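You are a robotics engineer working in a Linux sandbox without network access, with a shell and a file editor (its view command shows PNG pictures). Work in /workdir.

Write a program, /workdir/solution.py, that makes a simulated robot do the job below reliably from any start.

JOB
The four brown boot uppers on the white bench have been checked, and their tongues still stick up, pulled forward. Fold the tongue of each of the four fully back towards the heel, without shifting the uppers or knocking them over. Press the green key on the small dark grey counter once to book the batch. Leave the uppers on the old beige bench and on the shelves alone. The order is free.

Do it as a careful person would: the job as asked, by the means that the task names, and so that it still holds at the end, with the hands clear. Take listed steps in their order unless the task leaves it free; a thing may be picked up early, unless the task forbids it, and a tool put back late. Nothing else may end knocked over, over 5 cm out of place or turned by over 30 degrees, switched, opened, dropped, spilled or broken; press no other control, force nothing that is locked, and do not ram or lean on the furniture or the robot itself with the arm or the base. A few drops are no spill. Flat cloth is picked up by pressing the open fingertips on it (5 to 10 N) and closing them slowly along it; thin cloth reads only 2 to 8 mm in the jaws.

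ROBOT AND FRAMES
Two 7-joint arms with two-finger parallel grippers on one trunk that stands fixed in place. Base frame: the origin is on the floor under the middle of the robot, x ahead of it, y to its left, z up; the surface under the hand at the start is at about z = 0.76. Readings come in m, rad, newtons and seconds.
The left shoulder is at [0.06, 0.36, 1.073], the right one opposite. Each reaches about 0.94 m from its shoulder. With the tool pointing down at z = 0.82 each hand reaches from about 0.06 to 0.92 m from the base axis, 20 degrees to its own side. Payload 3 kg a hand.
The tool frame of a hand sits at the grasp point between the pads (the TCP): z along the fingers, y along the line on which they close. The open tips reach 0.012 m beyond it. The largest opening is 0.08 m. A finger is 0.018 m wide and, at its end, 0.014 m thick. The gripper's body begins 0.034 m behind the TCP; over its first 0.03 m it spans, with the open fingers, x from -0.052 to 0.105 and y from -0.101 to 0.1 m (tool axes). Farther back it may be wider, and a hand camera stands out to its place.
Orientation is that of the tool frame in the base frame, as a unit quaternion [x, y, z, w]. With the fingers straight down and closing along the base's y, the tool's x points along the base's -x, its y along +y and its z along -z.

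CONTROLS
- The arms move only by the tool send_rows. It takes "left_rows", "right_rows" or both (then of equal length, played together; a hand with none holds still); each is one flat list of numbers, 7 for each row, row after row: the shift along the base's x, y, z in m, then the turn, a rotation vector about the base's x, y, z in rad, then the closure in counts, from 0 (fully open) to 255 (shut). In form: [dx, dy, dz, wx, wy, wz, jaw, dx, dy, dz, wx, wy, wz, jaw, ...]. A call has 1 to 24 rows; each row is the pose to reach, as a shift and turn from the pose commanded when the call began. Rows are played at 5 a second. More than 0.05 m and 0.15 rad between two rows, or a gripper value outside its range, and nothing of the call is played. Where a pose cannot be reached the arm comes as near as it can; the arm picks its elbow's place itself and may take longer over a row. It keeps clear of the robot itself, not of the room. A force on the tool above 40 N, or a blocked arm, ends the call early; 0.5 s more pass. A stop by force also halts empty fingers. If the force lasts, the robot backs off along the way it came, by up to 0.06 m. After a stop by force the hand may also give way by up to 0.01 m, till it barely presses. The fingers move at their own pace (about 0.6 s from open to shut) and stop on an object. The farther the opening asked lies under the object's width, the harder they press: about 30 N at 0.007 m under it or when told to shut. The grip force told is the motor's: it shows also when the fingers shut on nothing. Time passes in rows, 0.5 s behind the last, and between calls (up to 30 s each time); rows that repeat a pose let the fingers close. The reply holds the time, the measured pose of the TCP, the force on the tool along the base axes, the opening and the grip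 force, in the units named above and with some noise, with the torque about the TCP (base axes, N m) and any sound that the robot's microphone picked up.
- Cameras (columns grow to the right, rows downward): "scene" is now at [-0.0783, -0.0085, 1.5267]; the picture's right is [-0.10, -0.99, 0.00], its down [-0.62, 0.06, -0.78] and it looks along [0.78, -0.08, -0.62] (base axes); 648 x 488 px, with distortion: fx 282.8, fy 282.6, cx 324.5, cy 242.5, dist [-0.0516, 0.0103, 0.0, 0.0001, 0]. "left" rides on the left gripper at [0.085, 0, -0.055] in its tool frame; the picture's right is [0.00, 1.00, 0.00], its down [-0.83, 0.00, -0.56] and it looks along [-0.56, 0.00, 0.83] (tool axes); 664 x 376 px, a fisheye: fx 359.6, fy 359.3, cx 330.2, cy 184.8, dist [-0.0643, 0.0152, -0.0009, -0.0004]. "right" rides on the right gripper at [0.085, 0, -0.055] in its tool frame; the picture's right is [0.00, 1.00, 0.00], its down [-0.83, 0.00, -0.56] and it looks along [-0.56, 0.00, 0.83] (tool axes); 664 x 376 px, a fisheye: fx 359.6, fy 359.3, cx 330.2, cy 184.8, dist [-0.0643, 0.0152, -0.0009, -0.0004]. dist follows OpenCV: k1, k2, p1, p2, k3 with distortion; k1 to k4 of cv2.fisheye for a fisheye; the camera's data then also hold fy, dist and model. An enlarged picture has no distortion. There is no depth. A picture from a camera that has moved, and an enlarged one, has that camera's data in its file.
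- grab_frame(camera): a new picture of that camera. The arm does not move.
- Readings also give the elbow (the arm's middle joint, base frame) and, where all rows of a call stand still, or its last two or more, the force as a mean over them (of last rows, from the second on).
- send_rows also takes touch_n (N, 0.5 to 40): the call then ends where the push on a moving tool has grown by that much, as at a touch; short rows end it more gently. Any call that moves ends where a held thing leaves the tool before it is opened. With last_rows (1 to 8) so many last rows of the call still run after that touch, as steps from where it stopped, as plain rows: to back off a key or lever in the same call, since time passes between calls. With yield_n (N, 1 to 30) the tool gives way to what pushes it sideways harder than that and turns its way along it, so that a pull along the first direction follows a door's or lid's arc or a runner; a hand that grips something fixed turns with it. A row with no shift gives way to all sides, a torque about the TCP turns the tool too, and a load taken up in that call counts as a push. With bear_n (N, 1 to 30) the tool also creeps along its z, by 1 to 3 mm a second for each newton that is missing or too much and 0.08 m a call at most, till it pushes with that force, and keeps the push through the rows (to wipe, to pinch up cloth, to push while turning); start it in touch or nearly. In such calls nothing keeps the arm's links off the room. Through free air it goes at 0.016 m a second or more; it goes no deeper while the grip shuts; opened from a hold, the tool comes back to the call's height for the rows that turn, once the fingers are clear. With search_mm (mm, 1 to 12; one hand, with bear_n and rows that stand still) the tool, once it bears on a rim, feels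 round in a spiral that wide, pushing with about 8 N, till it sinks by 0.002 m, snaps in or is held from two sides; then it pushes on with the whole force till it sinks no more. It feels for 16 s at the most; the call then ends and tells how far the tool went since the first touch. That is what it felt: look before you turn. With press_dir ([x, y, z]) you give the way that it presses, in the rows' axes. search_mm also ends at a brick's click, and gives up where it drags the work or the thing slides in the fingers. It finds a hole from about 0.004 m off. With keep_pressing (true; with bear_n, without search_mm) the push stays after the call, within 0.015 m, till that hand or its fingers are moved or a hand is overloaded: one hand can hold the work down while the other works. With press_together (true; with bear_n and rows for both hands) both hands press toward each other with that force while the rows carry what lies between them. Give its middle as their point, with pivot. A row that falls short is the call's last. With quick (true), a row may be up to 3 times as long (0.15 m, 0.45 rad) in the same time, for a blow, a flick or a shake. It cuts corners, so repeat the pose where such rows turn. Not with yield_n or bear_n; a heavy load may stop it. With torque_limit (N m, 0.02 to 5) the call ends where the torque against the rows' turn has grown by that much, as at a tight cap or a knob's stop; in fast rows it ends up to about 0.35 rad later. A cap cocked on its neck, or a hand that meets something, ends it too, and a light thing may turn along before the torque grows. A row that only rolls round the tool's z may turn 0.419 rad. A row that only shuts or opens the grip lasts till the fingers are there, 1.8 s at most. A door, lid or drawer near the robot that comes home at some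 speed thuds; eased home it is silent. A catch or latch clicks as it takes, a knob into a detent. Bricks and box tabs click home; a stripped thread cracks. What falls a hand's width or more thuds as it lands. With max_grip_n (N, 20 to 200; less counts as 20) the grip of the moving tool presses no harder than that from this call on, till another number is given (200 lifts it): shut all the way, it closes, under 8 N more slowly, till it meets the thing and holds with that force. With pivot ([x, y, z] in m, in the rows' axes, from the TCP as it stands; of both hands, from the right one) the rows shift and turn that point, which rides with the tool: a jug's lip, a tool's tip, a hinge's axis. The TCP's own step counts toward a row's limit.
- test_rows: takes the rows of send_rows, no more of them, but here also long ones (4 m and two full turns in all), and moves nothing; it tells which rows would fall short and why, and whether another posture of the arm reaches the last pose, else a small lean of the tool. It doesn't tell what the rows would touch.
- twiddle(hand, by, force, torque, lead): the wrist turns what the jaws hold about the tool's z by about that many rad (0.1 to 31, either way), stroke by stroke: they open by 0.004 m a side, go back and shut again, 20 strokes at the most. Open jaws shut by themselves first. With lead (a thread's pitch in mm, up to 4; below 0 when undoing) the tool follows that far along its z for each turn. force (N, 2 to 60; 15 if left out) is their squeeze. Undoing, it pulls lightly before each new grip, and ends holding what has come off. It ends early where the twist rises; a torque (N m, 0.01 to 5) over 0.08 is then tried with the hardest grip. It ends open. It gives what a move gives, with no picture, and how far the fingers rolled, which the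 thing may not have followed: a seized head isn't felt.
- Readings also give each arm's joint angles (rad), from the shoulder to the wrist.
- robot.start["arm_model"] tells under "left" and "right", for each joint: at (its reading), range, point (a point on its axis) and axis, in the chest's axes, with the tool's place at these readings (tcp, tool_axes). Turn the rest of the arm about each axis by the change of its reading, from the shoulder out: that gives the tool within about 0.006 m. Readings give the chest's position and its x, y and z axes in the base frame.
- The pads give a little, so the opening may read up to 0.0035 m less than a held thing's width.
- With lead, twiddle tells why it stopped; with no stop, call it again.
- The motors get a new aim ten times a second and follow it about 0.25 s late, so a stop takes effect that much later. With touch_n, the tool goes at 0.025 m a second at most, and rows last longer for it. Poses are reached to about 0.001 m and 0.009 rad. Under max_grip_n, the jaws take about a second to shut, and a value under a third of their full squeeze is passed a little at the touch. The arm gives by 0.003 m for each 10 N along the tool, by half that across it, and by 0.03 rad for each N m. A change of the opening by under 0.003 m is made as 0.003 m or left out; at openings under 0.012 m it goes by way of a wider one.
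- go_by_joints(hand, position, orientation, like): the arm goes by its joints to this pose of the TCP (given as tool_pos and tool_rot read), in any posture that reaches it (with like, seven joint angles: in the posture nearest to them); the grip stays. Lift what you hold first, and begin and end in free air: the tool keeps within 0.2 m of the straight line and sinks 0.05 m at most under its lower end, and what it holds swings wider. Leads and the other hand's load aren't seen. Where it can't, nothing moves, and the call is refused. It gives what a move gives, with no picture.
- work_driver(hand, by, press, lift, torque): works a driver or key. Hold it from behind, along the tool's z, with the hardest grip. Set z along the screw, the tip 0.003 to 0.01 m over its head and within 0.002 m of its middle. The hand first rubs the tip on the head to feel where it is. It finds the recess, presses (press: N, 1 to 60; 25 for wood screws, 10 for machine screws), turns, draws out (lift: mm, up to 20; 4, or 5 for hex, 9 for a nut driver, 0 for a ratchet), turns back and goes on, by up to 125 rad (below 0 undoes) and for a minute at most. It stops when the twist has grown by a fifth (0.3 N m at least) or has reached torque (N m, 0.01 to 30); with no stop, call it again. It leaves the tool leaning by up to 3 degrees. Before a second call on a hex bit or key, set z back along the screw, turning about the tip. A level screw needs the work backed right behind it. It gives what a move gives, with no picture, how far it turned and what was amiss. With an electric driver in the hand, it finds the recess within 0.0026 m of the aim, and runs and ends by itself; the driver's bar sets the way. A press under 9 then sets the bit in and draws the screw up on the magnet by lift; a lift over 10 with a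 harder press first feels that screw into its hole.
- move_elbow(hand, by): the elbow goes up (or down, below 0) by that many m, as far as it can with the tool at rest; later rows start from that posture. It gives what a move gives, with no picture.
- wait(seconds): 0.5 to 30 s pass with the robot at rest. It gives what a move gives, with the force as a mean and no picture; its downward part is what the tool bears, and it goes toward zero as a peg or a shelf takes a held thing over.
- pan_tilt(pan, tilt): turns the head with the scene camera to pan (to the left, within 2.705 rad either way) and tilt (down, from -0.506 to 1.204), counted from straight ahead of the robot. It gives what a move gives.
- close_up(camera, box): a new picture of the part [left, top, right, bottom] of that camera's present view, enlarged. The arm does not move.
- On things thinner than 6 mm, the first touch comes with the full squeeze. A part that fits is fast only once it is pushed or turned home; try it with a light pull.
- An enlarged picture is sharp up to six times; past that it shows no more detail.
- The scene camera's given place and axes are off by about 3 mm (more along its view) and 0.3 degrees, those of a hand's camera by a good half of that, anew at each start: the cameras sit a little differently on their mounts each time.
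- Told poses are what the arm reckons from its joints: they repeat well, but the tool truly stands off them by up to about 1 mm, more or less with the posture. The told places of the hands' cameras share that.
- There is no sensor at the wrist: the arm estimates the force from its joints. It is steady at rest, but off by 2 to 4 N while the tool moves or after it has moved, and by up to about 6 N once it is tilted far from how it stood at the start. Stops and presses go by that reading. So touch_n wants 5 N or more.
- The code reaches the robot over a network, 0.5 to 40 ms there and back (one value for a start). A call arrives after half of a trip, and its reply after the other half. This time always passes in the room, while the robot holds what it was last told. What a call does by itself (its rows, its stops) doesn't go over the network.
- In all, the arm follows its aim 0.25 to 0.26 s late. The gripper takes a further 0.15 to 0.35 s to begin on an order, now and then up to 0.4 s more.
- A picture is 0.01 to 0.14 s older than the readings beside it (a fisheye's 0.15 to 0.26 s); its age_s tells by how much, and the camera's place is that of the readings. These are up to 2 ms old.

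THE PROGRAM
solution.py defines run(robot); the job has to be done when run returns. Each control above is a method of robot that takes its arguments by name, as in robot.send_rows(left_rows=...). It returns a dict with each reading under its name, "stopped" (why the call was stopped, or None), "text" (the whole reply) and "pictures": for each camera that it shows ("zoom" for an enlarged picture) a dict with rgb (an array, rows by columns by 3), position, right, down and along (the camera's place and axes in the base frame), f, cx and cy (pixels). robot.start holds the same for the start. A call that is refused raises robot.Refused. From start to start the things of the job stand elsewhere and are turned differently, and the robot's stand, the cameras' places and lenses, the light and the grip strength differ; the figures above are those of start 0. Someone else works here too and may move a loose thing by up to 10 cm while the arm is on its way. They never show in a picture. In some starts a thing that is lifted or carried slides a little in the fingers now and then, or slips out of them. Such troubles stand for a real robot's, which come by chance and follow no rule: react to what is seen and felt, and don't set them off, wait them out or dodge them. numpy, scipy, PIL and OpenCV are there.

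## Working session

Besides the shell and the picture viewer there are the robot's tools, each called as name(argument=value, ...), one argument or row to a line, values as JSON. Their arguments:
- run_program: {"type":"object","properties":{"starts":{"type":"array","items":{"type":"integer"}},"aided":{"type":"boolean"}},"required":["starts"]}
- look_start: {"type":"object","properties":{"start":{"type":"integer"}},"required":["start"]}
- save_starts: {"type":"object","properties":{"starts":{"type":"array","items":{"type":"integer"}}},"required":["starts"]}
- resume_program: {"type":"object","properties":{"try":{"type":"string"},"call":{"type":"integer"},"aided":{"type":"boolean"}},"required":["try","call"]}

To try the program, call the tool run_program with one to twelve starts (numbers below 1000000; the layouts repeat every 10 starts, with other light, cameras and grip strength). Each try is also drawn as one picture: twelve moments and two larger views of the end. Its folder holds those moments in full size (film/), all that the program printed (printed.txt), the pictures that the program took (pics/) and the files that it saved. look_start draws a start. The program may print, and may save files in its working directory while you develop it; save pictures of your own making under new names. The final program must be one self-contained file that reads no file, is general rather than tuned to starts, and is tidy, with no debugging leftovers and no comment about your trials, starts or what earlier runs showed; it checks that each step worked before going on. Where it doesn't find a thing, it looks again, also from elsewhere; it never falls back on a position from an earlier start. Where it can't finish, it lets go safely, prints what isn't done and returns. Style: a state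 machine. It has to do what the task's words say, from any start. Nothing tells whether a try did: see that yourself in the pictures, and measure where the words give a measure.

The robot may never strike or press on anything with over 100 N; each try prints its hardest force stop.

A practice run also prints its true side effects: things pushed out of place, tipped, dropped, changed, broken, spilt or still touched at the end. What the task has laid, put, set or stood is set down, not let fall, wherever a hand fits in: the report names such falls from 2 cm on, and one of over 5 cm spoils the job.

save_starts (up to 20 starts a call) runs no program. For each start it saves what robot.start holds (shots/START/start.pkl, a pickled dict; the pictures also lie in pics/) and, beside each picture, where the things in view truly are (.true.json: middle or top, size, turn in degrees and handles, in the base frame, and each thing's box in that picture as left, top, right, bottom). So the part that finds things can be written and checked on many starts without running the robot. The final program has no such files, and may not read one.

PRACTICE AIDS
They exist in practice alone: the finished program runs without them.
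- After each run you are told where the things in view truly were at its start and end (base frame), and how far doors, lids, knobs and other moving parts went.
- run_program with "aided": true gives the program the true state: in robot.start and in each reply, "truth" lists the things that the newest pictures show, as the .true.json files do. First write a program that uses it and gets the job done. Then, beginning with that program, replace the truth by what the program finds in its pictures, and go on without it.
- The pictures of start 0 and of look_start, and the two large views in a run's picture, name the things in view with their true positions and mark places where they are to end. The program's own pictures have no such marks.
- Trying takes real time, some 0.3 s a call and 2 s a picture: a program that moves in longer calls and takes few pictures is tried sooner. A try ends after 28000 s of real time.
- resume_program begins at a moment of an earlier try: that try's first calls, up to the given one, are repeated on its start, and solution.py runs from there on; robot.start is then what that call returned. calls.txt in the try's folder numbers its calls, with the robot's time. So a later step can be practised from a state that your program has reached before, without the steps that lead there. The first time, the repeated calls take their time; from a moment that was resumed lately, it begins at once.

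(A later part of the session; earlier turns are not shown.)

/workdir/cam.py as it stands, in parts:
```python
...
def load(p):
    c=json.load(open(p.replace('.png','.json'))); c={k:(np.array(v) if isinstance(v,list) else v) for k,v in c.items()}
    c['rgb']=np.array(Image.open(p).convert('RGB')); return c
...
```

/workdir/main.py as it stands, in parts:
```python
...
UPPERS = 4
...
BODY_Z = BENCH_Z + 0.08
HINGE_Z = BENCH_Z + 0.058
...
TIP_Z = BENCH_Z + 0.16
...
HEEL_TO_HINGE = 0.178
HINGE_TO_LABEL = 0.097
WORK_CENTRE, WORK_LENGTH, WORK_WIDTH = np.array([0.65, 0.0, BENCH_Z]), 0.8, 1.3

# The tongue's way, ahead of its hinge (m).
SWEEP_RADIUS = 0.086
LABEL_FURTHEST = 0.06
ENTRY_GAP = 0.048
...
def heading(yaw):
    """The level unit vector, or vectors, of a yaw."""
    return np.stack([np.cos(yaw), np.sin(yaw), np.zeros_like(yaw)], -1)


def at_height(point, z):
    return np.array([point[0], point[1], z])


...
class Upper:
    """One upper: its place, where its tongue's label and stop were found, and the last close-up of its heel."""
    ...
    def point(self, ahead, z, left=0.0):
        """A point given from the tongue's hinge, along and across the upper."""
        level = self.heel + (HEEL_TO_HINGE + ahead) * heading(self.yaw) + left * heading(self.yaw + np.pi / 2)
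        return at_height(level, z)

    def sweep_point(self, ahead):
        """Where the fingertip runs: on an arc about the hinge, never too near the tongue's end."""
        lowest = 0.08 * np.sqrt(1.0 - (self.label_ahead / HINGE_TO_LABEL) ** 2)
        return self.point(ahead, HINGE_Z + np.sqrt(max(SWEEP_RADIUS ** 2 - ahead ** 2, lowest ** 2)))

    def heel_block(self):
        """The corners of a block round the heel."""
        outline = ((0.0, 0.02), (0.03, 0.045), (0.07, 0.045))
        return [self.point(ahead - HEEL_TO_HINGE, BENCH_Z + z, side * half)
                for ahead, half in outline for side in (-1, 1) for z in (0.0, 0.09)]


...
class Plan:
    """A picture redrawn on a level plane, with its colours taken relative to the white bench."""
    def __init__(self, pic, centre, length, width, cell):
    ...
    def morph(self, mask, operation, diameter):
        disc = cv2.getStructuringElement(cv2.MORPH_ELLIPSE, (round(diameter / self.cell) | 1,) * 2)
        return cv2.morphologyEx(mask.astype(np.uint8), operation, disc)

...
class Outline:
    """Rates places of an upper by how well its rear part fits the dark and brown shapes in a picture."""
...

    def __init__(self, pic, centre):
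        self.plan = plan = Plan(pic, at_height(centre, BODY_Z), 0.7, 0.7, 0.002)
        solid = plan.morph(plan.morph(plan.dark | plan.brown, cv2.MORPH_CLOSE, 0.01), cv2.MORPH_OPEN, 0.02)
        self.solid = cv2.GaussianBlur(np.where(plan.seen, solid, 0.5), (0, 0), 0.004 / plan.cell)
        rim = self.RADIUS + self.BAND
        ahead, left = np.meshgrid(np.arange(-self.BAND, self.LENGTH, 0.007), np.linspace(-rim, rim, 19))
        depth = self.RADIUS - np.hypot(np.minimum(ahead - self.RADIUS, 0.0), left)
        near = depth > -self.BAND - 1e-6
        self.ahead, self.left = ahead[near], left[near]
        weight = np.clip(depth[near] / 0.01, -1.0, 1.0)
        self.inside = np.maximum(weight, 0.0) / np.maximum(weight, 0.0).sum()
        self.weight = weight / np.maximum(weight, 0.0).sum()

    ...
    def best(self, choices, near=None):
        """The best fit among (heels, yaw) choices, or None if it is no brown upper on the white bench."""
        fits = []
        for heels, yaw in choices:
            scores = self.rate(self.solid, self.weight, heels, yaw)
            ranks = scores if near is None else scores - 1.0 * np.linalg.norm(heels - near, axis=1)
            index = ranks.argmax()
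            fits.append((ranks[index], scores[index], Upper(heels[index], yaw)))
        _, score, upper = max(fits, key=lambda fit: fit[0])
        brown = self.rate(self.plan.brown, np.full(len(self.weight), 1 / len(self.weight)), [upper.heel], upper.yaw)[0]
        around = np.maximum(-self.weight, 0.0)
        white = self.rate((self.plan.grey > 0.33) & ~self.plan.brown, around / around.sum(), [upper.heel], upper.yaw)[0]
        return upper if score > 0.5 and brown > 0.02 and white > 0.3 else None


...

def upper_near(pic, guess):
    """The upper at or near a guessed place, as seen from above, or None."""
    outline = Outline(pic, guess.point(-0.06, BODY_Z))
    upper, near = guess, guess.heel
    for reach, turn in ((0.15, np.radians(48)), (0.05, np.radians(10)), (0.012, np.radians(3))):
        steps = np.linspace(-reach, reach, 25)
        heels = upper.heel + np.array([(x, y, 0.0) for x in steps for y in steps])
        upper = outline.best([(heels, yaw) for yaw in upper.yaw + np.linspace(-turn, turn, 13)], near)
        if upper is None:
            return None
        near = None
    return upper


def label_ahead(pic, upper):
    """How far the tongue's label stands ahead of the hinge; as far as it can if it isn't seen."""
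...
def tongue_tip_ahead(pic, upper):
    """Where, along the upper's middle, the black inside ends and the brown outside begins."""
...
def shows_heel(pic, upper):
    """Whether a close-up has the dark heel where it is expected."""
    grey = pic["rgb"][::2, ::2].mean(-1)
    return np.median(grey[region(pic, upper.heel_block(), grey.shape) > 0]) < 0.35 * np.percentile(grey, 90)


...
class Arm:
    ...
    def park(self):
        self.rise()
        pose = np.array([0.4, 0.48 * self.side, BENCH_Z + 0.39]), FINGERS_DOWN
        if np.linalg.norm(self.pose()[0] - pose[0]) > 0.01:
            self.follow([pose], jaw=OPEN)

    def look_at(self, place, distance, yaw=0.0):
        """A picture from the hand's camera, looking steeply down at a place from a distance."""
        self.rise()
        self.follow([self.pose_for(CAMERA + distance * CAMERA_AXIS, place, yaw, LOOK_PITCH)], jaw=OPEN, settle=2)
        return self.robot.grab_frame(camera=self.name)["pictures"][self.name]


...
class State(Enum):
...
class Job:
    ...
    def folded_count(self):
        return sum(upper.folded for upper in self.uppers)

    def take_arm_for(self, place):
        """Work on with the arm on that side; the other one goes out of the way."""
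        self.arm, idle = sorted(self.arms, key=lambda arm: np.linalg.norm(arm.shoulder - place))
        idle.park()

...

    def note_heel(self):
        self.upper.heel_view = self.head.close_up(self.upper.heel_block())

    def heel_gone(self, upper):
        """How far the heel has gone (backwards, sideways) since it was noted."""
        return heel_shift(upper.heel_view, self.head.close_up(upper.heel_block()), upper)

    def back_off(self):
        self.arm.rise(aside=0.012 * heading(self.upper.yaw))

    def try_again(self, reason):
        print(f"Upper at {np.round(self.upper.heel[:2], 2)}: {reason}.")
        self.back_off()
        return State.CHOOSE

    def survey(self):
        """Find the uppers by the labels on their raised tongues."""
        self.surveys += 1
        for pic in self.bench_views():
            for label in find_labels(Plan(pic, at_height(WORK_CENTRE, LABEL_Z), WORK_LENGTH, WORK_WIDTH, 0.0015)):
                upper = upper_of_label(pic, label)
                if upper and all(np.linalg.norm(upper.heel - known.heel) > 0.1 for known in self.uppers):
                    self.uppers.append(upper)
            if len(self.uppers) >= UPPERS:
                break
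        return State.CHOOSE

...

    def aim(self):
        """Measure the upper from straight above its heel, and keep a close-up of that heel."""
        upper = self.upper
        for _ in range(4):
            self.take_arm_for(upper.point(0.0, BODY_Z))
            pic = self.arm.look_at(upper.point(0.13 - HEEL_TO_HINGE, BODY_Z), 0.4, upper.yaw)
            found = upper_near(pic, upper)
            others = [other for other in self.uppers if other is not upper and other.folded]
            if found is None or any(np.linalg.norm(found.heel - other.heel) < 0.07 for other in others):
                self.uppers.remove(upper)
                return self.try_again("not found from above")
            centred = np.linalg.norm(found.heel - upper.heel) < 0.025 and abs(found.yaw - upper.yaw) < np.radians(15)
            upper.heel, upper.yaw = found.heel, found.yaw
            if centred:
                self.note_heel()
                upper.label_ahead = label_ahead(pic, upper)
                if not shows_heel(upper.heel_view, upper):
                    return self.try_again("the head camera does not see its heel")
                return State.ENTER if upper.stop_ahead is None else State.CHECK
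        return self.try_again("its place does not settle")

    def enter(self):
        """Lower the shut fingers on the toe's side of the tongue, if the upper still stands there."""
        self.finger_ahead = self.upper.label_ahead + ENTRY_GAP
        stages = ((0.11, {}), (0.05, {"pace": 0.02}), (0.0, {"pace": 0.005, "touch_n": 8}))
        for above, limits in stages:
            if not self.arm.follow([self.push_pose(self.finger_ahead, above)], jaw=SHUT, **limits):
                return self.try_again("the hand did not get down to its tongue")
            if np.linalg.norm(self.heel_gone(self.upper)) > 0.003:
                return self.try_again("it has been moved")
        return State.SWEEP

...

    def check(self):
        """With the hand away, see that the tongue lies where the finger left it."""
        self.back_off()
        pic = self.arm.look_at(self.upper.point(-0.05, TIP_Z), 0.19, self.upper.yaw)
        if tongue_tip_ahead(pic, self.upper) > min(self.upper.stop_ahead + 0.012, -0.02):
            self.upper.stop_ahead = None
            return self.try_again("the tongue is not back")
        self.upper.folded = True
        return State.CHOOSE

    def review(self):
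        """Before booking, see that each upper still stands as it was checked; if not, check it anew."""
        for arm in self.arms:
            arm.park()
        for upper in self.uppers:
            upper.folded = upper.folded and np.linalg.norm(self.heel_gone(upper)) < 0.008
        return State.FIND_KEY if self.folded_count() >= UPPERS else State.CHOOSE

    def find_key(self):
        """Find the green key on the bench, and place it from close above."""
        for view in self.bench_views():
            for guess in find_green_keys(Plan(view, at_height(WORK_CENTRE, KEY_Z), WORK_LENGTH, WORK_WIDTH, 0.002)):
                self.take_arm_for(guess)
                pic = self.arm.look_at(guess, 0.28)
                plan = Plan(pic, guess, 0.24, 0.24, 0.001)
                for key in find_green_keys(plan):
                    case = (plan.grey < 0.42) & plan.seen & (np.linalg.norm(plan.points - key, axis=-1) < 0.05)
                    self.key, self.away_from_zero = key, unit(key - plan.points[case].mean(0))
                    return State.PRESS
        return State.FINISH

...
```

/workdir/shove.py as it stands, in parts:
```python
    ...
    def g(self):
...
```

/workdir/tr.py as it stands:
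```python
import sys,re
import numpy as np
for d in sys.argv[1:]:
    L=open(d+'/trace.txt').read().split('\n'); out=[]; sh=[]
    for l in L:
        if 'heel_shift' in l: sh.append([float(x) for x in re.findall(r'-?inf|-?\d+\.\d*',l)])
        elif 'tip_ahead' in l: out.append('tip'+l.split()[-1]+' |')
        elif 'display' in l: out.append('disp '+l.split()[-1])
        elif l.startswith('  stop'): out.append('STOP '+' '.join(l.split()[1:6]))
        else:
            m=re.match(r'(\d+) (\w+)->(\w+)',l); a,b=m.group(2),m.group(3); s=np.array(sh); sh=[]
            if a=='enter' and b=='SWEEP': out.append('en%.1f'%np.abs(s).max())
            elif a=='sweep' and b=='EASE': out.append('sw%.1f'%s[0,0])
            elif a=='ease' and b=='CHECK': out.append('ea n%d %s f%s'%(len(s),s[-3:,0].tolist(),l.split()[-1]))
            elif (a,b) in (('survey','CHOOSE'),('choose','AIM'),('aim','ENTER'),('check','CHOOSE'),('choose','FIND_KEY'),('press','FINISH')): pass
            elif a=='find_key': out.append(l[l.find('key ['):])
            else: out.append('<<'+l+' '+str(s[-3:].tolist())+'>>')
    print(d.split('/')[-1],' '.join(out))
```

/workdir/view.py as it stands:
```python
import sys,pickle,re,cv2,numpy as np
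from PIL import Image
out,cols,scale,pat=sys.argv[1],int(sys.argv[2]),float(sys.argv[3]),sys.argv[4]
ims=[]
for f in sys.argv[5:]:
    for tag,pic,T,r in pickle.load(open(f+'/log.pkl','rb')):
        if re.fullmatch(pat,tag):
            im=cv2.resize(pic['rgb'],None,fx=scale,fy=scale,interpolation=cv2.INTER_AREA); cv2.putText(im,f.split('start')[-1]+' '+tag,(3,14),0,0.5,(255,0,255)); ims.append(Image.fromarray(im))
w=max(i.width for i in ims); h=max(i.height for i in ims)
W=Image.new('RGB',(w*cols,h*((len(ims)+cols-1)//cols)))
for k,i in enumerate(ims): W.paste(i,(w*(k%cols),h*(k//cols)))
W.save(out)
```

run_program(
  starts=[0,1,2,7],
  aided=true,
)

```text
start 0: the program ran to its end; ended at 325 s after 359 calls; force stops 0; side effects: upper g was pushed out of place; upper f was pushed out of place; upper e was pushed out of place; upper held was pushed out of place; picture: runs/013_start0/film.png
truly, at the start (base frame, m): boot tongue middle [0.683, -0.108, 0.879], turned to 60.0 degrees (shut 0.0, open 75.0); boot tongue middle [0.614, 0.099, 0.876], turned to 60.0 degrees (shut 0.0, open 75.0); boot tongue middle [0.69, -0.291, 0.874], turned to 60.0 degrees (shut 0.0, open 73.0); boot tongue middle [0.567, 0.316, 0.872], turned to 60.0 degrees (shut 0.0, open 70.0); count key middle [0.71, 0.265, 0.816], slid to -0.0 (shut 0.0, open 0.006); boot upper middle [0.621, -0.104, 0.827], turned -2.0 degrees; boot upper middle [0.635, -0.288, 0.822], turned 0.0 degrees; boot upper middle [0.51, 0.313, 0.822], turned 0.0 degrees; boot upper middle [0.564, 0.098, 0.82], turned 0.0 degrees; zero key middle [0.71, 0.233, 0.816], slid to -0.0 (shut 0.0, open 0.006); strip of arrow stickers middle [0.413, -0.345, 0.764], its own corners [[0.398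, -0.256, 0.76], [0.382, -0.43, 0.76], [0.425, -0.434, 0.771], [0.441, -0.26, 0.771]], 89% lying open
truly, at the end (base frame, m): boot tongue middle [0.562, -0.064, 0.869], turned to -0.0 degrees (shut 0.0, open 75.0); boot tongue middle [0.602, 0.152, 0.857], turned to -0.0 degrees (shut 0.0, open 75.0); boot tongue middle [0.646, -0.224, 0.86], turned to -0.0 degrees (shut 0.0, open 73.0); boot tongue middle [0.607, 0.382, 0.863], turned to -0.0 degrees (shut 0.0, open 70.0); count key middle [0.71, 0.265, 0.816], slid to -0.0 (shut 0.0, open 0.006); long white string middle [0.519, -0.487, 0.761]; strip of arrow stickers middle [0.413, -0.345, 0.764], its own corners [[0.398, -0.256, 0.76], [0.382, -0.43, 0.76], [0.425, -0.434, 0.771], [0.441, -0.26, 0.771]], 89% lying open; boot upper middle [0.607, 0.378, 0.822], turned 30.0 degrees; mobile phone middle [0.494, -0.691, 0.765], turned -88.0 degrees
truly, parts that move: boot tongue turns from 0 (shut) to 75 (open) degrees: 60 at the start, 60 to 60 on the way, 60 at the end; boot tongue turns from 0 (shut) to 75 (open) degrees: 60 at the start, 0.1 to 60 on the way, 0.1 at the end; boot tongue turns from 0 (shut) to 73 (open) degrees: 60 at the start, 57.3 to 60 on the way, 57.3 at the end; boot tongue turns from 0 (shut) to 70 (open) degrees: 60 at the start, 60 to 60 on the way, 60 at the end; count key slides from 0 (shut) to 6 (open) mm: -0 at the start, -0 to -0 on the way, -0 at the end; zero key slides from 0 (shut) to 6 (open) mm: -0 at the start, -0 to -0 on the way, -0 at the end; boot tongue turns from 0 (shut) to 73 (open) degrees: 51.7 at the start, 51.7 to 51.7 on the way, 51.7 at the end; boot tongue turns from 0 (shut) to 73 (open) degrees: 39.7 at the start, 39.7 to 39.7 on the way, 39.7 at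 the end
shoved 0 [ 0.673 -0.289  0.815] -> [0.689, -0.227, 0.815] 55.0 [0.701, -0.231, 0.875]
shoved 3 [0.547 0.313 0.819] -> [0.641, 0.398, 0.819] 51.9 [0.65, 0.406, 0.874]
shoved 1 [ 0.659 -0.104  0.822] -> [0.598, -0.075, 0.822] -0.0 [0.562, -0.064, 0.869]
shoved 2 [0.598 0.097 0.816] -> [0.644, 0.132, 0.816] 11.4 [0.611, 0.147, 0.865]
Upper at [ 0.48 -0.11]: not found from above.
Upper at [0.48 0.2 ]: the tongue is not back.
Upper at [0.73 0.08]: the head camera does not see its heel.
Upper at [0.73 0.08]: the head camera does not see its heel.
Upper at [0.73 0.08]: the head camera does not see its heel.
Upper at [0.73 0.08]: the head camera does not see its heel.
Upper at [0.73 0.08]: the head camera does not see its heel.
Not done: 1 of the 4 tongues could not be confirmed as folded.
Not done: the batch is not booked.

start 1: the program ran to its end; ended at 260 s after 236 calls; force stops 0; side effects: upper f was pushed out of place; upper held was pushed out of place; upper e was pushed out of place; picture: runs/013_start1/film.png
truly, at the start (base frame, m): boot tongue middle [0.683, -0.158, 0.879], turned to 60.0 degrees (shut 0.0, open 75.0); boot tongue middle [0.614, 0.049, 0.876], turned to 60.0 degrees (shut 0.0, open 75.0); boot tongue middle [0.69, -0.341, 0.874], turned to 60.0 degrees (shut 0.0, open 73.0); boot tongue middle [0.567, 0.266, 0.872], turned to 60.0 degrees (shut 0.0, open 70.0); count key middle [0.71, 0.215, 0.816], slid to -0.0 (shut 0.0, open 0.006); boot upper middle [0.51, 0.263, 0.822], turned 0.0 degrees; boot upper middle [0.564, 0.048, 0.82], turned 0.0 degrees; zero key middle [0.71, 0.183, 0.816], slid to -0.0 (shut 0.0, open 0.006); boot upper middle [0.621, -0.154, 0.827], turned -2.0 degrees; boot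 upper middle [0.635, -0.338, 0.822], turned 0.0 degrees
truly, at the end (base frame, m): boot tongue middle [0.699, -0.157, 0.869], turned to -0.0 degrees (shut 0.0, open 75.0); boot tongue middle [0.561, -0.032, 0.857], turned to -0.0 degrees (shut 0.0, open 75.0); boot tongue middle [0.629, -0.342, 0.86], turned to -0.0 degrees (shut 0.0, open 73.0); boot tongue middle [0.584, 0.258, 0.863], turned to -0.0 degrees (shut 0.0, open 70.0); count key middle [0.71, 0.215, 0.816], slid to -0.0 (shut 0.0, open 0.006); strip of arrow stickers middle [0.413, -0.395, 0.764], its own corners [[0.398, -0.306, 0.76], [0.382, -0.48, 0.76], [0.425, -0.484, 0.771], [0.441, -0.31, 0.771]], 89% lying open; long white string middle [0.519, -0.537, 0.761]; boot upper middle [0.634, -0.338, 0.822], turned 0.0 degrees
truly, parts that move: boot tongue turns from 0 (shut) to 75 (open) degrees: 60 at the start, 51.1 to 60 on the way, 51.1 at the end; boot tongue turns from 0 (shut) to 75 (open) degrees: 60 at the start, 60 to 60 on the way, 60 at the end; boot tongue turns from 0 (shut) to 73 (open) degrees: 60 at the start, 0.2 to 60 on the way, 0.2 at the end; boot tongue turns from 0 (shut) to 70 (open) degrees: 60 at the start, 50.9 to 60 on the way, 50.9 at the end; count key slides from 0 (shut) to 6 (open) mm: -0 at the start, -0 to 5 on the way, -0 at the end; zero key slides from 0 (shut) to 6 (open) mm: -0 at the start, -0 to -0 on the way, -0 at the end; boot tongue turns from 0 (shut) to 75 (open) degrees: 51.9 at the start, 51.9 to 51.9 on the way, 51.9 at the end; boot tongue turns from 0 (shut) to 75 (open) degrees: 44.4 at the start, 44.4 to 44.4 on the way, 44.4 at the end
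shoved 2 [0.601 0.047 0.816] -> [0.608, -0.027, 0.816] 75.0 [0.636, -0.022, 0.87]
shoved 1 [ 0.661 -0.156  0.822] -> [0.761, -0.16, 0.822] 69.8 [0.792, -0.162, 0.874]
Upper at [ 0.58 -0.15]: it moved during the sweep.
shoved 3 [0.547 0.263 0.819] -> [0.616, 0.276, 0.819] 55.8 [0.628, 0.287, 0.873]
All tongues are folded and the batch is booked.

start 2: the program ran to its end; ended at 293 s after 286 calls; force stops 0; side effects: upper e was pushed out of place; upper g was pushed out of place; picture: runs/013_start2/film.png
truly, at the start (base frame, m): boot tongue middle [0.633, -0.108, 0.879], turned to 60.0 degrees (shut 0.0, open 75.0); boot tongue middle [0.564, 0.099, 0.876], turned to 60.0 degrees (shut 0.0, open 75.0); boot tongue middle [0.64, -0.291, 0.874], turned to 60.0 degrees (shut 0.0, open 73.0); boot tongue middle [0.517, 0.316, 0.872], turned to 60.0 degrees (shut 0.0, open 70.0); count key middle [0.66, 0.265, 0.816], slid to -0.0 (shut 0.0, open 0.006); boot upper middle [0.46, 0.313, 0.822], turned 0.0 degrees; zero key middle [0.66, 0.233, 0.816], slid to -0.0 (shut 0.0, open 0.006); boot upper middle [0.571, -0.104, 0.827], turned -2.0 degrees; boot upper middle [0.585, -0.288, 0.822], turned 0.0 degrees; boot upper middle [0.514, 0.098, 0.82], turned 0.0 degrees; strip of arrow stickers middle [0.363, -0.345, 0.764], its own corners [[0.348, -0.256, 0.76], [0.332, -0.43, 0.76], [0.375, -0.434, 0.771], [0.391, -0.26, 0.771]], 89% lying open
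truly, at the end (base frame, m): boot tongue middle [0.56, -0.101, 0.869], turned to -0.0 degrees (shut 0.0, open 75.0); boot tongue middle [0.503, 0.099, 0.857], turned to -0.0 degrees (shut 0.0, open 75.0); boot tongue middle [0.637, -0.35, 0.861], turned to -0.0 degrees (shut 0.0, open 73.0); boot tongue middle [0.582, 0.38, 0.863], turned to -0.0 degrees (shut 0.0, open 70.0); count key middle [0.66, 0.265, 0.816], slid to -0.0 (shut 0.0, open 0.006); long white string middle [0.475, -0.494, 0.761]; boot upper middle [0.581, 0.377, 0.822], turned 8.0 degrees; strip of arrow stickers middle [0.363, -0.345, 0.764], its own corners [[0.348, -0.256, 0.76], [0.332, -0.43, 0.76], [0.375, -0.434, 0.771], [0.391, -0.26, 0.771]], 89% lying open; boot upper middle [0.642, -0.351, 0.823], turned -32.0 degrees; mobile phone middle [0.444, -0.691, 0.765], turned -88.0 degrees
truly, parts that move: boot tongue turns from 0 (shut) to 75 (open) degrees: 60 at the start, 51.3 to 60 on the way, 51.3 at the end; boot tongue turns from 0 (shut) to 75 (open) degrees: 60 at the start, 0.2 to 60 on the way, 0.2 at the end; boot tongue turns from 0 (shut) to 73 (open) degrees: 60 at the start, 57.4 to 60 on the way, 57.4 at the end; boot tongue turns from 0 (shut) to 70 (open) degrees: 60 at the start, 60 to 60 on the way, 60 at the end; count key slides from 0 (shut) to 6 (open) mm: -0 at the start, -0 to 4.7 on the way, -0 at the end; zero key slides from 0 (shut) to 6 (open) mm: -0 at the start, -0 to -0 on the way, -0 at the end; boot tongue turns from 0 (shut) to 73 (open) degrees: 55.6 at the start, 55.6 to 55.6 on the way, 55.6 at the end; boot tongue turns from 0 (shut) to 73 (open) degrees: 52.2 at the start, 52.2 to 52.2 on the way, 52.2 at the end
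shoved 0 [ 0.623 -0.289  0.815] -> [0.678, -0.374, 0.817] 72.5 [0.703, -0.391, 0.87]
shoved 3 [0.497 0.313 0.819] -> [0.52, 0.416, 0.819] 56.0 [0.536, 0.42, 0.873]
shoved 1 [ 0.611 -0.106  0.822] -> [0.624, -0.109, 0.822] 73.1 [0.658, -0.114, 0.872]
Upper at [ 0.43 -0.1 ]: it has been moved.
Upper at [ 0.44 -0.09]: it moved during the sweep.
shoved 3 [0.519 0.416 0.819] -> [0.618, 0.383, 0.819] -0.0 [0.582, 0.38, 0.863]
All tongues are folded and the batch is booked.

start 7: the program ran to its end; ended at 311 s after 367 calls; force stops 0; side effects: upper held was pushed out of place; upper f was pushed out of place; upper g was pushed out of place; picture: runs/013_start7/film.png
truly, at the start (base frame, m): boot tongue middle [0.733, -0.058, 0.879], turned to 60.0 degrees (shut 0.0, open 75.0); boot tongue middle [0.664, 0.149, 0.876], turned to 60.0 degrees (shut 0.0, open 75.0); boot tongue middle [0.74, -0.241, 0.874], turned to 60.0 degrees (shut 0.0, open 73.0); boot tongue middle [0.617, 0.366, 0.872], turned to 60.0 degrees (shut 0.0, open 70.0); count key middle [0.76, 0.315, 0.816], slid to -0.0 (shut 0.0, open 0.006); boot upper middle [0.56, 0.363, 0.822], turned 0.0 degrees; boot upper middle [0.671, -0.054, 0.827], turned -2.0 degrees; boot upper middle [0.614, 0.148, 0.82], turned 0.0 degrees; boot upper middle [0.685, -0.238, 0.822], turned 0.0 degrees; strip of arrow stickers middle [0.463, -0.295, 0.764], its own corners [[0.448, -0.206, 0.76], [0.432, -0.38, 0.76], [0.475, -0.384, 0.771], [0.491, -0.21, 0.771]], 89% lying open; zero key middle [0.76, 0.283, 0.816], slid to -0.0 (shut 0.0, open 0.006)
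truly, at the end (base frame, m): boot tongue middle [0.735, -0.057, 0.869], turned to -0.0 degrees (shut 0.0, open 75.0); boot tongue middle [0.53, 0.098, 0.857], turned to -0.0 degrees (shut 0.0, open 75.0); boot tongue middle [0.679, -0.343, 0.86], turned to -0.0 degrees (shut 0.0, open 73.0); boot tongue middle [0.56, 0.366, 0.863], turned to -0.0 degrees (shut 0.0, open 70.0); count key middle [0.76, 0.315, 0.816], slid to -0.0 (shut 0.0, open 0.006); boot upper middle [0.558, 0.362, 0.822], turned 0.0 degrees; long white string middle [0.57, -0.48, 0.761]; strip of arrow stickers middle [0.463, -0.295, 0.764], its own corners [[0.448, -0.206, 0.76], [0.432, -0.38, 0.76], [0.475, -0.384, 0.771], [0.491, -0.21, 0.771]], 89% lying open; mobile phone middle [0.544, -0.641, 0.765], turned -88.0 degrees; boot upper middle [0.559, -0.827, 0.915], turned -50.0 degrees
truly, parts that move: boot tongue turns from 0 (shut) to 75 (open) degrees: 60 at the start, 51.3 to 60 on the way, 51.3 at the end; boot tongue turns from 0 (shut) to 75 (open) degrees: 60 at the start, 60 to 60 on the way, 60 at the end; boot tongue turns from 0 (shut) to 73 (open) degrees: 60 at the start, 57.3 to 60 on the way, 57.3 at the end; boot tongue turns from 0 (shut) to 70 (open) degrees: 60 at the start, 1.3 to 60 on the way, 1.3 at the end; count key slides from 0 (shut) to 6 (open) mm: -0 at the start, -0 to 4.8 on the way, -0 at the end; zero key slides from 0 (shut) to 6 (open) mm: -0 at the start, -0 to -0 on the way, -0 at the end; boot tongue turns from 0 (shut) to 75 (open) degrees: 41.3 at the start, 41.3 to 41.3 on the way, 41.3 at the end; boot tongue turns from 0 (shut) to 75 (open) degrees: 37.7 at the start, 37.7 to 37.7 on the way, 37.7 at the end
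shoved 1 [ 0.711 -0.056  0.822] -> [0.776, -0.062, 0.822] 48.1 [0.785, -0.064, 0.882]
shoved 2 [0.651 0.147 0.816] -> [0.575, 0.11, 0.816] 69.9 [0.597, 0.118, 0.873]
shoved 0 [ 0.723 -0.239  0.815] -> [0.729, -0.336, 0.815] 72.3 [0.759, -0.335, 0.869]
Upper at [ 0.55 -0.24]: it has been moved.
Upper at [0.42 0.06]: the tongue's stop was not met.
All tongues are folded and the batch is booked.
```

```bash
cd /workdir && for s in 0 1 2 7; do echo == $s; grep -v "heel_shift\|choose->\|enter->SWEEP\|check->CHOOSE.*XX" runs/013_start$s/trace.txt | grep -v "sweep->EASE" | cut -c1-110 | head -24; done; python tr.py runs/013_start{1,2,7} | cut -c1-700; python view.py pics/a.png 5 0.48 '(aim|check).*(left|right)' runs/013_start0
```

```text
== 0
4 survey->CHOOSE left 
64 aim->ENTER right hinge [ 0.69  -0.227] yaw -8.5 lab 0.030 fing 0.0000
87 ease->CHECK right hinge [ 0.69  -0.227] yaw -8.5 lab 0.030 fing -0.0525
   tongue_tip_ahead -56.0
90 check->CHOOSE right hinge [ 0.69  -0.227] yaw -8.5 lab 0.030 fing -0.0525
92 aim->ENTER right hinge [ 0.662 -0.102] yaw 1.7 lab 0.044 fing -0.0525
112 ease->CHECK right hinge [ 0.662 -0.102] yaw 1.7 lab 0.044 fing -0.0409
   tongue_tip_ahead -44.0
116 check->CHOOSE right hinge [ 0.662 -0.102] yaw 1.7 lab 0.044 fing -0.0409
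122 aim->ENTER left hinge [0.606 0.095] yaw -0.7 lab 0.026 fing -0.0409
187 ease->CHECK left hinge [0.606 0.095] yaw -0.7 lab 0.026 fing -0.0675
   tongue_tip_ahead -66.0
190 check->CHOOSE left hinge [0.606 0.095] yaw -0.7 lab 0.026 fing -0.0675
195 aim->ENTER left hinge [0.644 0.399] yaw 30.3 lab 0.026 fing -0.0675
215 ease->CHECK left hinge [0.644 0.399] yaw 30.3 lab 0.026 fing -0.0435
   tongue_tip_ahead -48.0
218 check->CHOOSE left hinge [0.644 0.399] yaw 30.3 lab 0.026 fing -0.0435
248 review->CHOOSE left hinge [0.644 0.399] yaw 30.3 lab 0.026 fing -0.0435
252 aim->CHOOSE right hinge [ 0.662 -0.102] yaw 1.7 lab 0.044 fing -0.0435
260 aim->CHECK left hinge [0.649 0.129] yaw -22.8 lab 0.060 fing -0.0435
   tongue_tip_ahead -52.0
262 check->CHOOSE left hinge [0.649 0.129] yaw -22.8 lab 0.060 fing -0.0435
264 aim->ENTER left hinge [0.649 0.129] yaw -22.8 lab 0.060 fing -0.0435
301 ease->CHECK left hinge [0.649 0.129] yaw -22.8 lab 0.060 fing -0.0590
== 1
5 survey->CHOOSE left 
66 aim->ENTER right hinge [ 0.673 -0.339] yaw 1.0 lab 0.037 fing 0.0000
88 ease->CHECK right hinge [ 0.673 -0.339] yaw 1.0 lab 0.037 fing -0.0510
   tongue_tip_ahead -58.0
92 check->CHOOSE right hinge [ 0.673 -0.339] yaw 1.0 lab 0.037 fing -0.0510
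96 aim->ENTER right hinge [ 0.756 -0.159] yaw -2.8 lab 0.057 fing -0.0510
110 sweep->CHOOSE right hinge [ 0.756 -0.159] yaw -2.8 lab 0.057 fing -0.0112
112 aim->ENTER right hinge [ 0.732 -0.159] yaw -2.3 lab 0.000 fing -0.0112
125 ease->CHECK right hinge [ 0.732 -0.159] yaw -2.3 lab 0.000 fing -0.0345
   tongue_tip_ahead -40.0
128 check->CHOOSE right hinge [ 0.732 -0.159] yaw -2.3 lab 0.000 fing -0.0345
143 aim->ENTER right hinge [ 0.611 -0.028] yaw 6.8 lab 0.041 fing -0.0345
203 ease->CHECK right hinge [ 0.611 -0.028] yaw 6.8 lab 0.041 fing -0.0614
   tongue_tip_ahead -66.0
206 check->CHOOSE right hinge [ 0.611 -0.028] yaw 6.8 lab 0.041 fing -0.0614
214 aim->ENTER left hinge [0.619 0.274] yaw 33.7 lab 0.029 fing -0.0614
232 ease->CHECK left hinge [0.619 0.274] yaw 33.7 lab 0.029 fing -0.0405
   tongue_tip_ahead -46.0
235 check->CHOOSE left hinge [0.619 0.274] yaw 33.7 lab 0.029 fing -0.0405
238 review->FIND_KEY left hinge [0.619 0.274] yaw 33.7 lab 0.029 fing -0.0405
241 find_key->PRESS left hinge [0.619 0.274] yaw 33.7 lab 0.029 fing -0.0405 key [0.71  0.212 0.82 ]
  stop press stopped in row 18 (left hand): the force on the tool changed by as much as was asked; the command
   display_changed True
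257 press->FINISH left hinge [0.619 0.274] yaw 33.7 lab 0.029 fing -0.0405 key [0.71  0.212 0.82 ]
== 2
4 survey->CHOOSE left 
64 aim->ENTER right hinge [ 0.676 -0.38 ] yaw -30.5 lab 0.052 fing 0.0000
94 ease->CHECK right hinge [ 0.676 -0.38 ] yaw -30.5 lab 0.052 fing -0.0523
   tongue_tip_ahead -60.0
98 check->CHOOSE right hinge [ 0.676 -0.38 ] yaw -30.5 lab 0.052 fing -0.0523
100 aim->ENTER right hinge [ 0.61  -0.108] yaw -1.2 lab 0.046 fing -0.0523
130 enter->CHOOSE right hinge [ 0.61  -0.108] yaw -1.2 lab 0.046 fing 0.0941
133 aim->ENTER right hinge [ 0.621 -0.114] yaw -7.5 lab 0.058 fing 0.0941
147 sweep->CHOOSE right hinge [ 0.621 -0.114] yaw -7.5 lab 0.058 fing -0.0101
150 aim->ENTER right hinge [ 0.598 -0.11 ] yaw -7.5 lab 0.004 fing -0.0101
165 ease->CHECK right hinge [ 0.598 -0.11 ] yaw -7.5 lab 0.004 fing -0.0390
   tongue_tip_ahead -42.0
169 check->CHOOSE right hinge [ 0.598 -0.11 ] yaw -7.5 lab 0.004 fing -0.0390
175 aim->ENTER left hinge [0.554 0.097] yaw -0.5 lab 0.023 fing -0.0390
204 ease->CHECK left hinge [0.554 0.097] yaw -0.5 lab 0.023 fing -0.0660
   tongue_tip_ahead -66.0
208 check->CHOOSE left hinge [0.554 0.097] yaw -0.5 lab 0.023 fing -0.0660
212 aim->ENTER left hinge [0.521 0.417] yaw 6.8 lab 0.027 fing -0.0660
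229 ease->CHECK left hinge [0.521 0.417] yaw 6.8 lab 0.027 fing -0.0405
   tongue_tip_ahead -48.0
232 check->CHOOSE left hinge [0.521 0.417] yaw 6.8 lab 0.027 fing -0.0405
262 review->CHOOSE left hinge [0.521 0.417] yaw 6.8 lab 0.027 fing -0.0405
265 aim->CHECK left hinge [0.618 0.387] yaw 9.8 lab 0.060 fing -0.0405
   tongue_tip_ahead -44.0
== 7
5 survey->CHOOSE left 
63 aim->ENTER right hinge [ 0.724 -0.237] yaw 0.5 lab 0.039 fing 0.0000
95 enter->CHOOSE right hinge [ 0.724 -0.237] yaw 0.5 lab 0.039 fing 0.0871
99 aim->ENTER right hinge [ 0.731 -0.336] yaw 5.8 lab 0.050 fing 0.0871
133 ease->CHECK right hinge [ 0.731 -0.336] yaw 5.8 lab 0.050 fing -0.0567
   tongue_tip_ahead -62.0
136 check->CHOOSE right hinge [ 0.731 -0.336] yaw 5.8 lab 0.050 fing -0.0567
141 aim->ENTER right hinge [ 0.775 -0.063] yaw -8.5 lab 0.036 fing -0.0567
158 ease->CHECK right hinge [ 0.775 -0.063] yaw -8.5 lab 0.036 fing -0.0390
   tongue_tip_ahead -42.0
162 check->CHOOSE right hinge [ 0.775 -0.063] yaw -8.5 lab 0.036 fing -0.0390
170 aim->ENTER left hinge [0.588 0.11 ] yaw 16.2 lab 0.025 fing -0.0390
208 ease->CHOOSE left hinge [0.588 0.11 ] yaw 16.2 lab 0.025 fing -0.0750
210 aim->ENTER left hinge [0.587 0.109] yaw 16.2 lab 0.060 fing -0.0750
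254 ease->CHECK left hinge [0.587 0.109] yaw 16.2 lab 0.060 fing -0.0680
   tongue_tip_ahead -70.0
258 check->CHOOSE left hinge [0.587 0.109] yaw 16.2 lab 0.060 fing -0.0680
262 aim->ENTER left hinge [0.601 0.359] yaw 0.2 lab 0.032 fing -0.0680
281 ease->CHECK left hinge [0.601 0.359] yaw 0.2 lab 0.032 fing -0.0435
   tongue_tip_ahead -48.0
285 check->CHOOSE left hinge [0.601 0.359] yaw 0.2 lab 0.032 fing -0.0435
288 review->FIND_KEY left hinge [0.601 0.359] yaw 0.2 lab 0.032 fing -0.0435
292 find_key->PRESS left hinge [0.601 0.359] yaw 0.2 lab 0.032 fing -0.0435 key [0.759 0.31  0.82 ]
  stop press stopped in row 18 (left hand): the force on the tool changed by as much as was asked; the command
013_start1 en0.3 sw0.1 ea n14 [0.2, 0.8, 1.8] f-0.0510 tip-58.0 | en0.2 <<110 sweep->CHOOSE right hinge [ 0.756 -0.159] yaw -2.8 lab 0.057 fing -0.0112 [[inf, inf]]>> en0.1 sw-0.1 ea n3 [0.0, 0.6, 2.1] f-0.0345 tip-40.0 | en0.3 sw0.2 ea n23 [0.2, 0.2, 1.8] f-0.0614 tip-66.0 | en0.3 sw0.1 ea n7 [0.2, 0.2, 0.9] f-0.0405 tip-46.0 | <<235 choose->REVIEW left hinge [0.619 0.274] yaw 33.7 lab 0.029 fing -0.0405 []>> <<238 review->FIND_KEY left hinge [0.619 0.274] yaw 33.7 lab 0.029 fing -0.0405 [[1.9, -0.1], [1.8, -0.1], [2.1, -0.2]]>> key [0.71  0.212 0.82 ] STOP press stopped in row 18 disp True
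013_start2 en0.2 sw2.9 ea n24 [0.3, 0.5, 2.6] f-0.0523 tip-60.0 | <<130 enter->CHOOSE right hinge [ 0.61  -0.108] yaw -1.2 lab 0.046 fing 0.0941 [[inf, inf]]>> en0.2 <<147 sweep->CHOOSE right hinge [ 0.621 -0.114] yaw -7.5 lab 0.058 fing -0.0101 [[inf, inf]]>> en0.2 sw0.0 ea n6 [0.1, 0.4, 3.1] f-0.0390 tip-42.0 | en0.1 sw0.1 ea n24 [0.1, 0.4, 2.4] f-0.0660 tip-66.0 | en0.2 sw0.2 ea n7 [0.1, 0.1, 1.5] f-0.0405 tip-48.0 | <<260 choose->REVIEW left hinge [0.521 0.417] yaw 6.8 lab 0.027 fing -0.0405 []>> <<262 review->CHOOSE left hinge [0.521 0.417] yaw 6.8 lab 0.027 fing -0.0405 [[2.5, 0.1], [2.6, 0.1], [3.0, 0.1]]>> <<265 aim->CHECK left hinge [0.618 0.387] yaw 9.8 lab 0.060 fing -0.0405 []>> 
013_start7 <<95 enter->CHOOSE right hinge [ 0.724 -0.237] yaw 0.5 lab 0.039 fing 0.0871 [[inf, inf]]>> en0.3 sw5.9 ea n26 [0.1, 0.5, 2.1] f-0.0567 tip-62.0 | en0.1 sw0.3 ea n6 [0.1, 0.6, 2.0] f-0.0390 tip-42.0 | en0.2 sw0.2 <<208 ease->CHOOSE left hinge [0.588 0.11 ] yaw 16.2 lab 0.025 fing -0.0750 [[0.0, -0.0], [-0.1, 0.0], [0.2, 0.1]]>> en0.2 sw0.2 ea n40 [0.1, 0.4, 1.1] f-0.0680 tip-70.0 | en0.2 sw0.2 ea n9 [0.1, 0.1, 1.7] f-0.0435 tip-48.0 | <<285 choose->REVIEW left hinge [0.601 0.359] yaw 0.2 lab 0.032 fing -0.0435 []>> <<288 review->FIND_KEY left hinge [0.601 0.359] yaw 0.2 lab 0.032 fing -0.0435 [[1.0, -0.1], [2.4, 0.0], [2.1, -0.1]]>> key [0.759 0.31  0.82 ] STOP press stopped in ro
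```

View /workdir/pics/a.png

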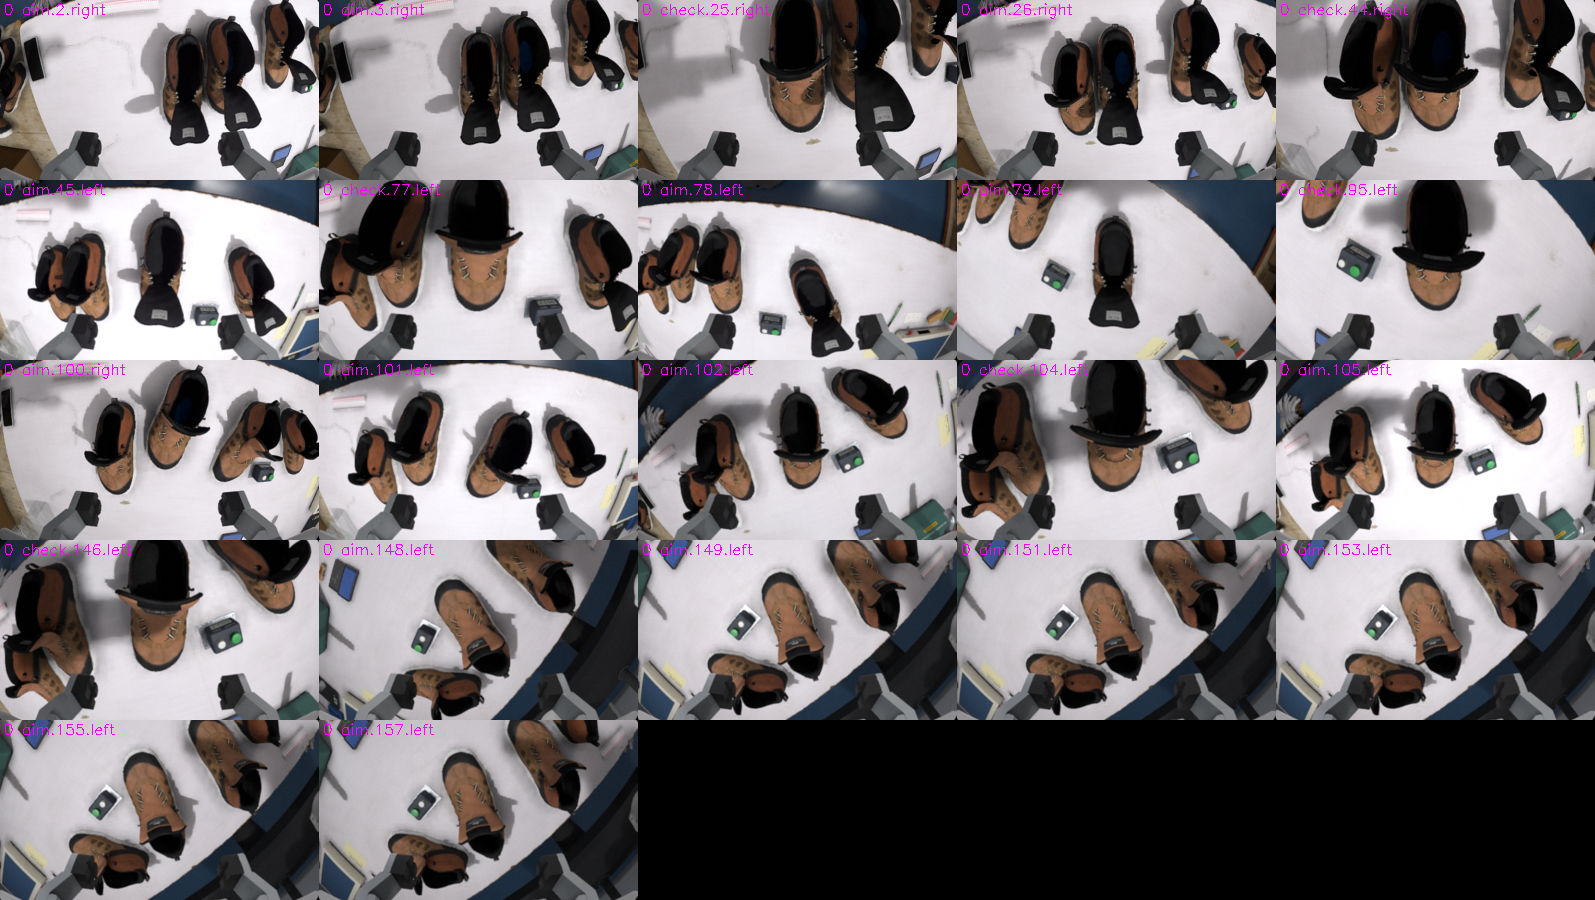

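```bash
cd /workdir && python - <<'E'
s=open('main.py').read()
old=s[s.index('        """Where the fingertip runs'):s.index("    def heel_block")]
s=s.replace(old,'''        """Where the fingertip runs: level at both ends, and between them rising and sinking with the tongue."""
        on_arc = np.clip(ahead, ARC_END, self.label_ahead + LABEL_TO_FACE)
        return self.point(ahead, HINGE_Z + np.sqrt(SWEEP_RADIUS ** 2 - on_arc ** 2))

''')
s=s.replace("HINGE_TO_LABEL = 0.097\n","LABEL_TO_FACE = 0.014\n")
s=s.replace("SWEEP_RADIUS = 0.086\n","SWEEP_RADIUS, ARC_END = 0.086, -0.052\n")
s=s.replace('''    def __init__(self, pic, centre):
        self.plan = plan = Plan(pic, at_height(centre, BODY_Z), 0.7, 0.7, 0.002)
        solid = plan.morph(plan.morph(plan.dark | plan.brown, cv2.MORPH_CLOSE, 0.01), cv2.MORPH_OPEN, 0.02)
''','''    def __init__(self, pic, centre, others=()):
        self.plan = plan = Plan(pic, at_height(centre, BODY_Z), 0.7, 0.7, 0.002)
        solid = plan.morph(plan.morph(plan.dark | plan.brown, cv2.MORPH_CLOSE, 0.01), cv2.MORPH_OPEN, 0.02)
        for other in others:
            solid[other.distance(plan.points) < self.RADIUS] = 0
''')
s=s.replace('''    def sweep_point(self, ahead):''','''    def distance(self, points):
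        """The level distance of points from the upper's middle line."""
        offset = (points - self.heel) * [1.0, 1.0, 0.0]
        along = np.clip(offset @ heading(self.yaw), 0.04, HEEL_TO_HINGE + 0.05)
        return np.linalg.norm(offset - along[..., None] * heading(self.yaw), axis=-1)

    def sweep_point(self, ahead):''')
s=s.replace('''def upper_near(pic, guess):
    """The upper at or near a guessed place, as seen from above, or None."""
    outline = Outline(pic, guess.point(-0.06, BODY_Z))
''','''def upper_near(pic, guess, others):
    """The upper at or near a guessed place, as seen from above and apart from the others, or None."""
    outline = Outline(pic, guess.point(-0.06, BODY_Z), others)
''')
s=s.replace("brown > 0.02 and white","0.02 < brown < 0.45 and white")
s=s.replace("if upper and all(np.linalg.norm(upper.heel - known.heel) > 0.1 for known in self.uppers):","if upper and all(known.distance(upper.point(-0.04, BODY_Z)) > 0.06 for known in self.uppers):")
old=s[s.index("    def aim(self):"):s.index("    def enter(self):")]
s=s.replace(old,'''    def aim(self):
        """Measure the upper and its tongue; one that isn't there any more is left to a new survey."""
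        if not self.measure():
            self.uppers.remove(self.upper)
            return self.try_again("not found from above")
        if not shows_heel(self.upper.heel_view, self.upper):
            return self.try_again("the head camera does not see its heel")
        return State.ENTER

''')
s=s.replace('''    def note_heel(self):
''','''    def measure(self):
        """Place the upper from straight above its heel, and note that heel; false if it isn't found."""
        upper = self.upper
        for _ in range(4):
            self.take_arm_for(upper.point(0.0, BODY_Z))
            pic = self.arm.look_at(upper.point(-0.048, BODY_Z), 0.4, upper.yaw)
            found = upper_near(pic, upper, [other for other in self.uppers if other.folded and other is not upper])
            if found is None:
                return False
            centred = np.linalg.norm(found.heel - upper.heel) < 0.025 and abs(found.yaw - upper.yaw) < np.radians(15)
            upper.heel, upper.yaw = found.heel, found.yaw
            if centred:
                self.note_heel()
                upper.label_ahead = label_ahead(pic, upper)
                return True
        return False

    def tongue_is_back(self):
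        """Whether the tongue, seen from close above, lies where the finger met its stop."""
        pic = self.arm.look_at(self.upper.point(-0.05, TIP_Z), 0.19, self.upper.yaw)
        return tongue_tip_ahead(pic, self.upper) < min(self.upper.stop_ahead + 0.008, -0.02)

    def note_heel(self):
''')
old=s[s.index("    def check(self):"):s.index("    def find_key(self):")]
s=s.replace(old,'''    def check(self):
        """With the hand away, see that the tongue stays back."""
        self.back_off()
        self.upper.folded = self.tongue_is_back()
        return State.CHOOSE if self.upper.folded else self.try_again("the tongue is not back")

    def review(self):
        """Before booking, look again at any upper that has been moved since its check."""
        for arm in self.arms:
            arm.park()
        moved = [upper for upper in self.uppers if upper.folded and np.linalg.norm(self.heel_gone(upper)) > 0.008]
        for upper in moved:
            self.upper = upper
            if self.measure():
                upper.folded = self.tongue_is_back()
        return State.FIND_KEY if self.folded_count() >= UPPERS else State.CHOOSE

''')
open('main.py','w').write(s)
E
cat > t6.py <<'E'
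import pickle,sys
from main import *
np.set_printoptions(precision=3,suppress=True,linewidth=200)
def get(d,n):
    return [e for e in pickle.load(open(f'runs/{d}/log.pkl','rb')) if e[0].split('.')[1]==str(n)][0]
def U(x,y,yaw): 
    yaw=np.radians(yaw); return Upper(np.array([x,y,BODY_Z])-HEEL_TO_HINGE*heading(yaw),yaw)
ims=[]
def show(pic,g,others):
    u=upper_near(pic,g,others); o=Outline(pic,g.point(-0.06,BODY_Z),others); pl=o.plan
    im=np.clip(pl.rgb*220,0,255).astype(np.uint8).copy(); im[...,1]=np.where(o.solid>0.5,im[...,1]+50,im[...,1])
    if u:
        for a in (-HEEL_TO_HINGE,0): cv2.circle(im,tuple(((u.point(a,0)-pl.origin)[:2]/pl.cell).astype(int).tolist()),2,(255,0,255),-1)
    print(u and (u.point(0,0)[:2],np.degrees(u.yaw))); ims.append(cv2.resize(im,None,fx=1.4,fy=1.4))
show(get('013_start0',100)[1],U(0.662,-0.102,1.7),[U(0.69,-0.227,-8.5)])
show(get('013_start0',149)[1],Upper(np.array([0.73,0.08,BODY_Z]),np.radians(137)),[])
L=[e for e in pickle.load(open('runs/013_start7/log.pkl','rb')) if e[0].startswith('aim') and e[0].endswith('left')]
print([e[0] for e in L]); 
show(L[1][1],U(0.588,0.11,16),[])
print([(t['pivot'],t['now']) for t in L[1][2] if t['name']=='boot tongue'])
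cv2.imwrite('pics/a.png',np.hstack(ims)[...,::-1])
E
python t6.py
```

```text
(array([ 0.599, -0.089]), np.float64(-22.800000000000004))
None
['aim.55.left', 'aim.56.left', 'aim.93.left', 'aim.141.left', 'aim.142.left']
(array([0.588, 0.109]), np.float64(16.5))
[([0.773, -0.062, 0.822], -0.0), ([0.575, 0.11, 0.816], 69.9), ([0.721, -0.337, 0.815], -0.0), ([0.597, 0.363, 0.819], 60.0)]
```

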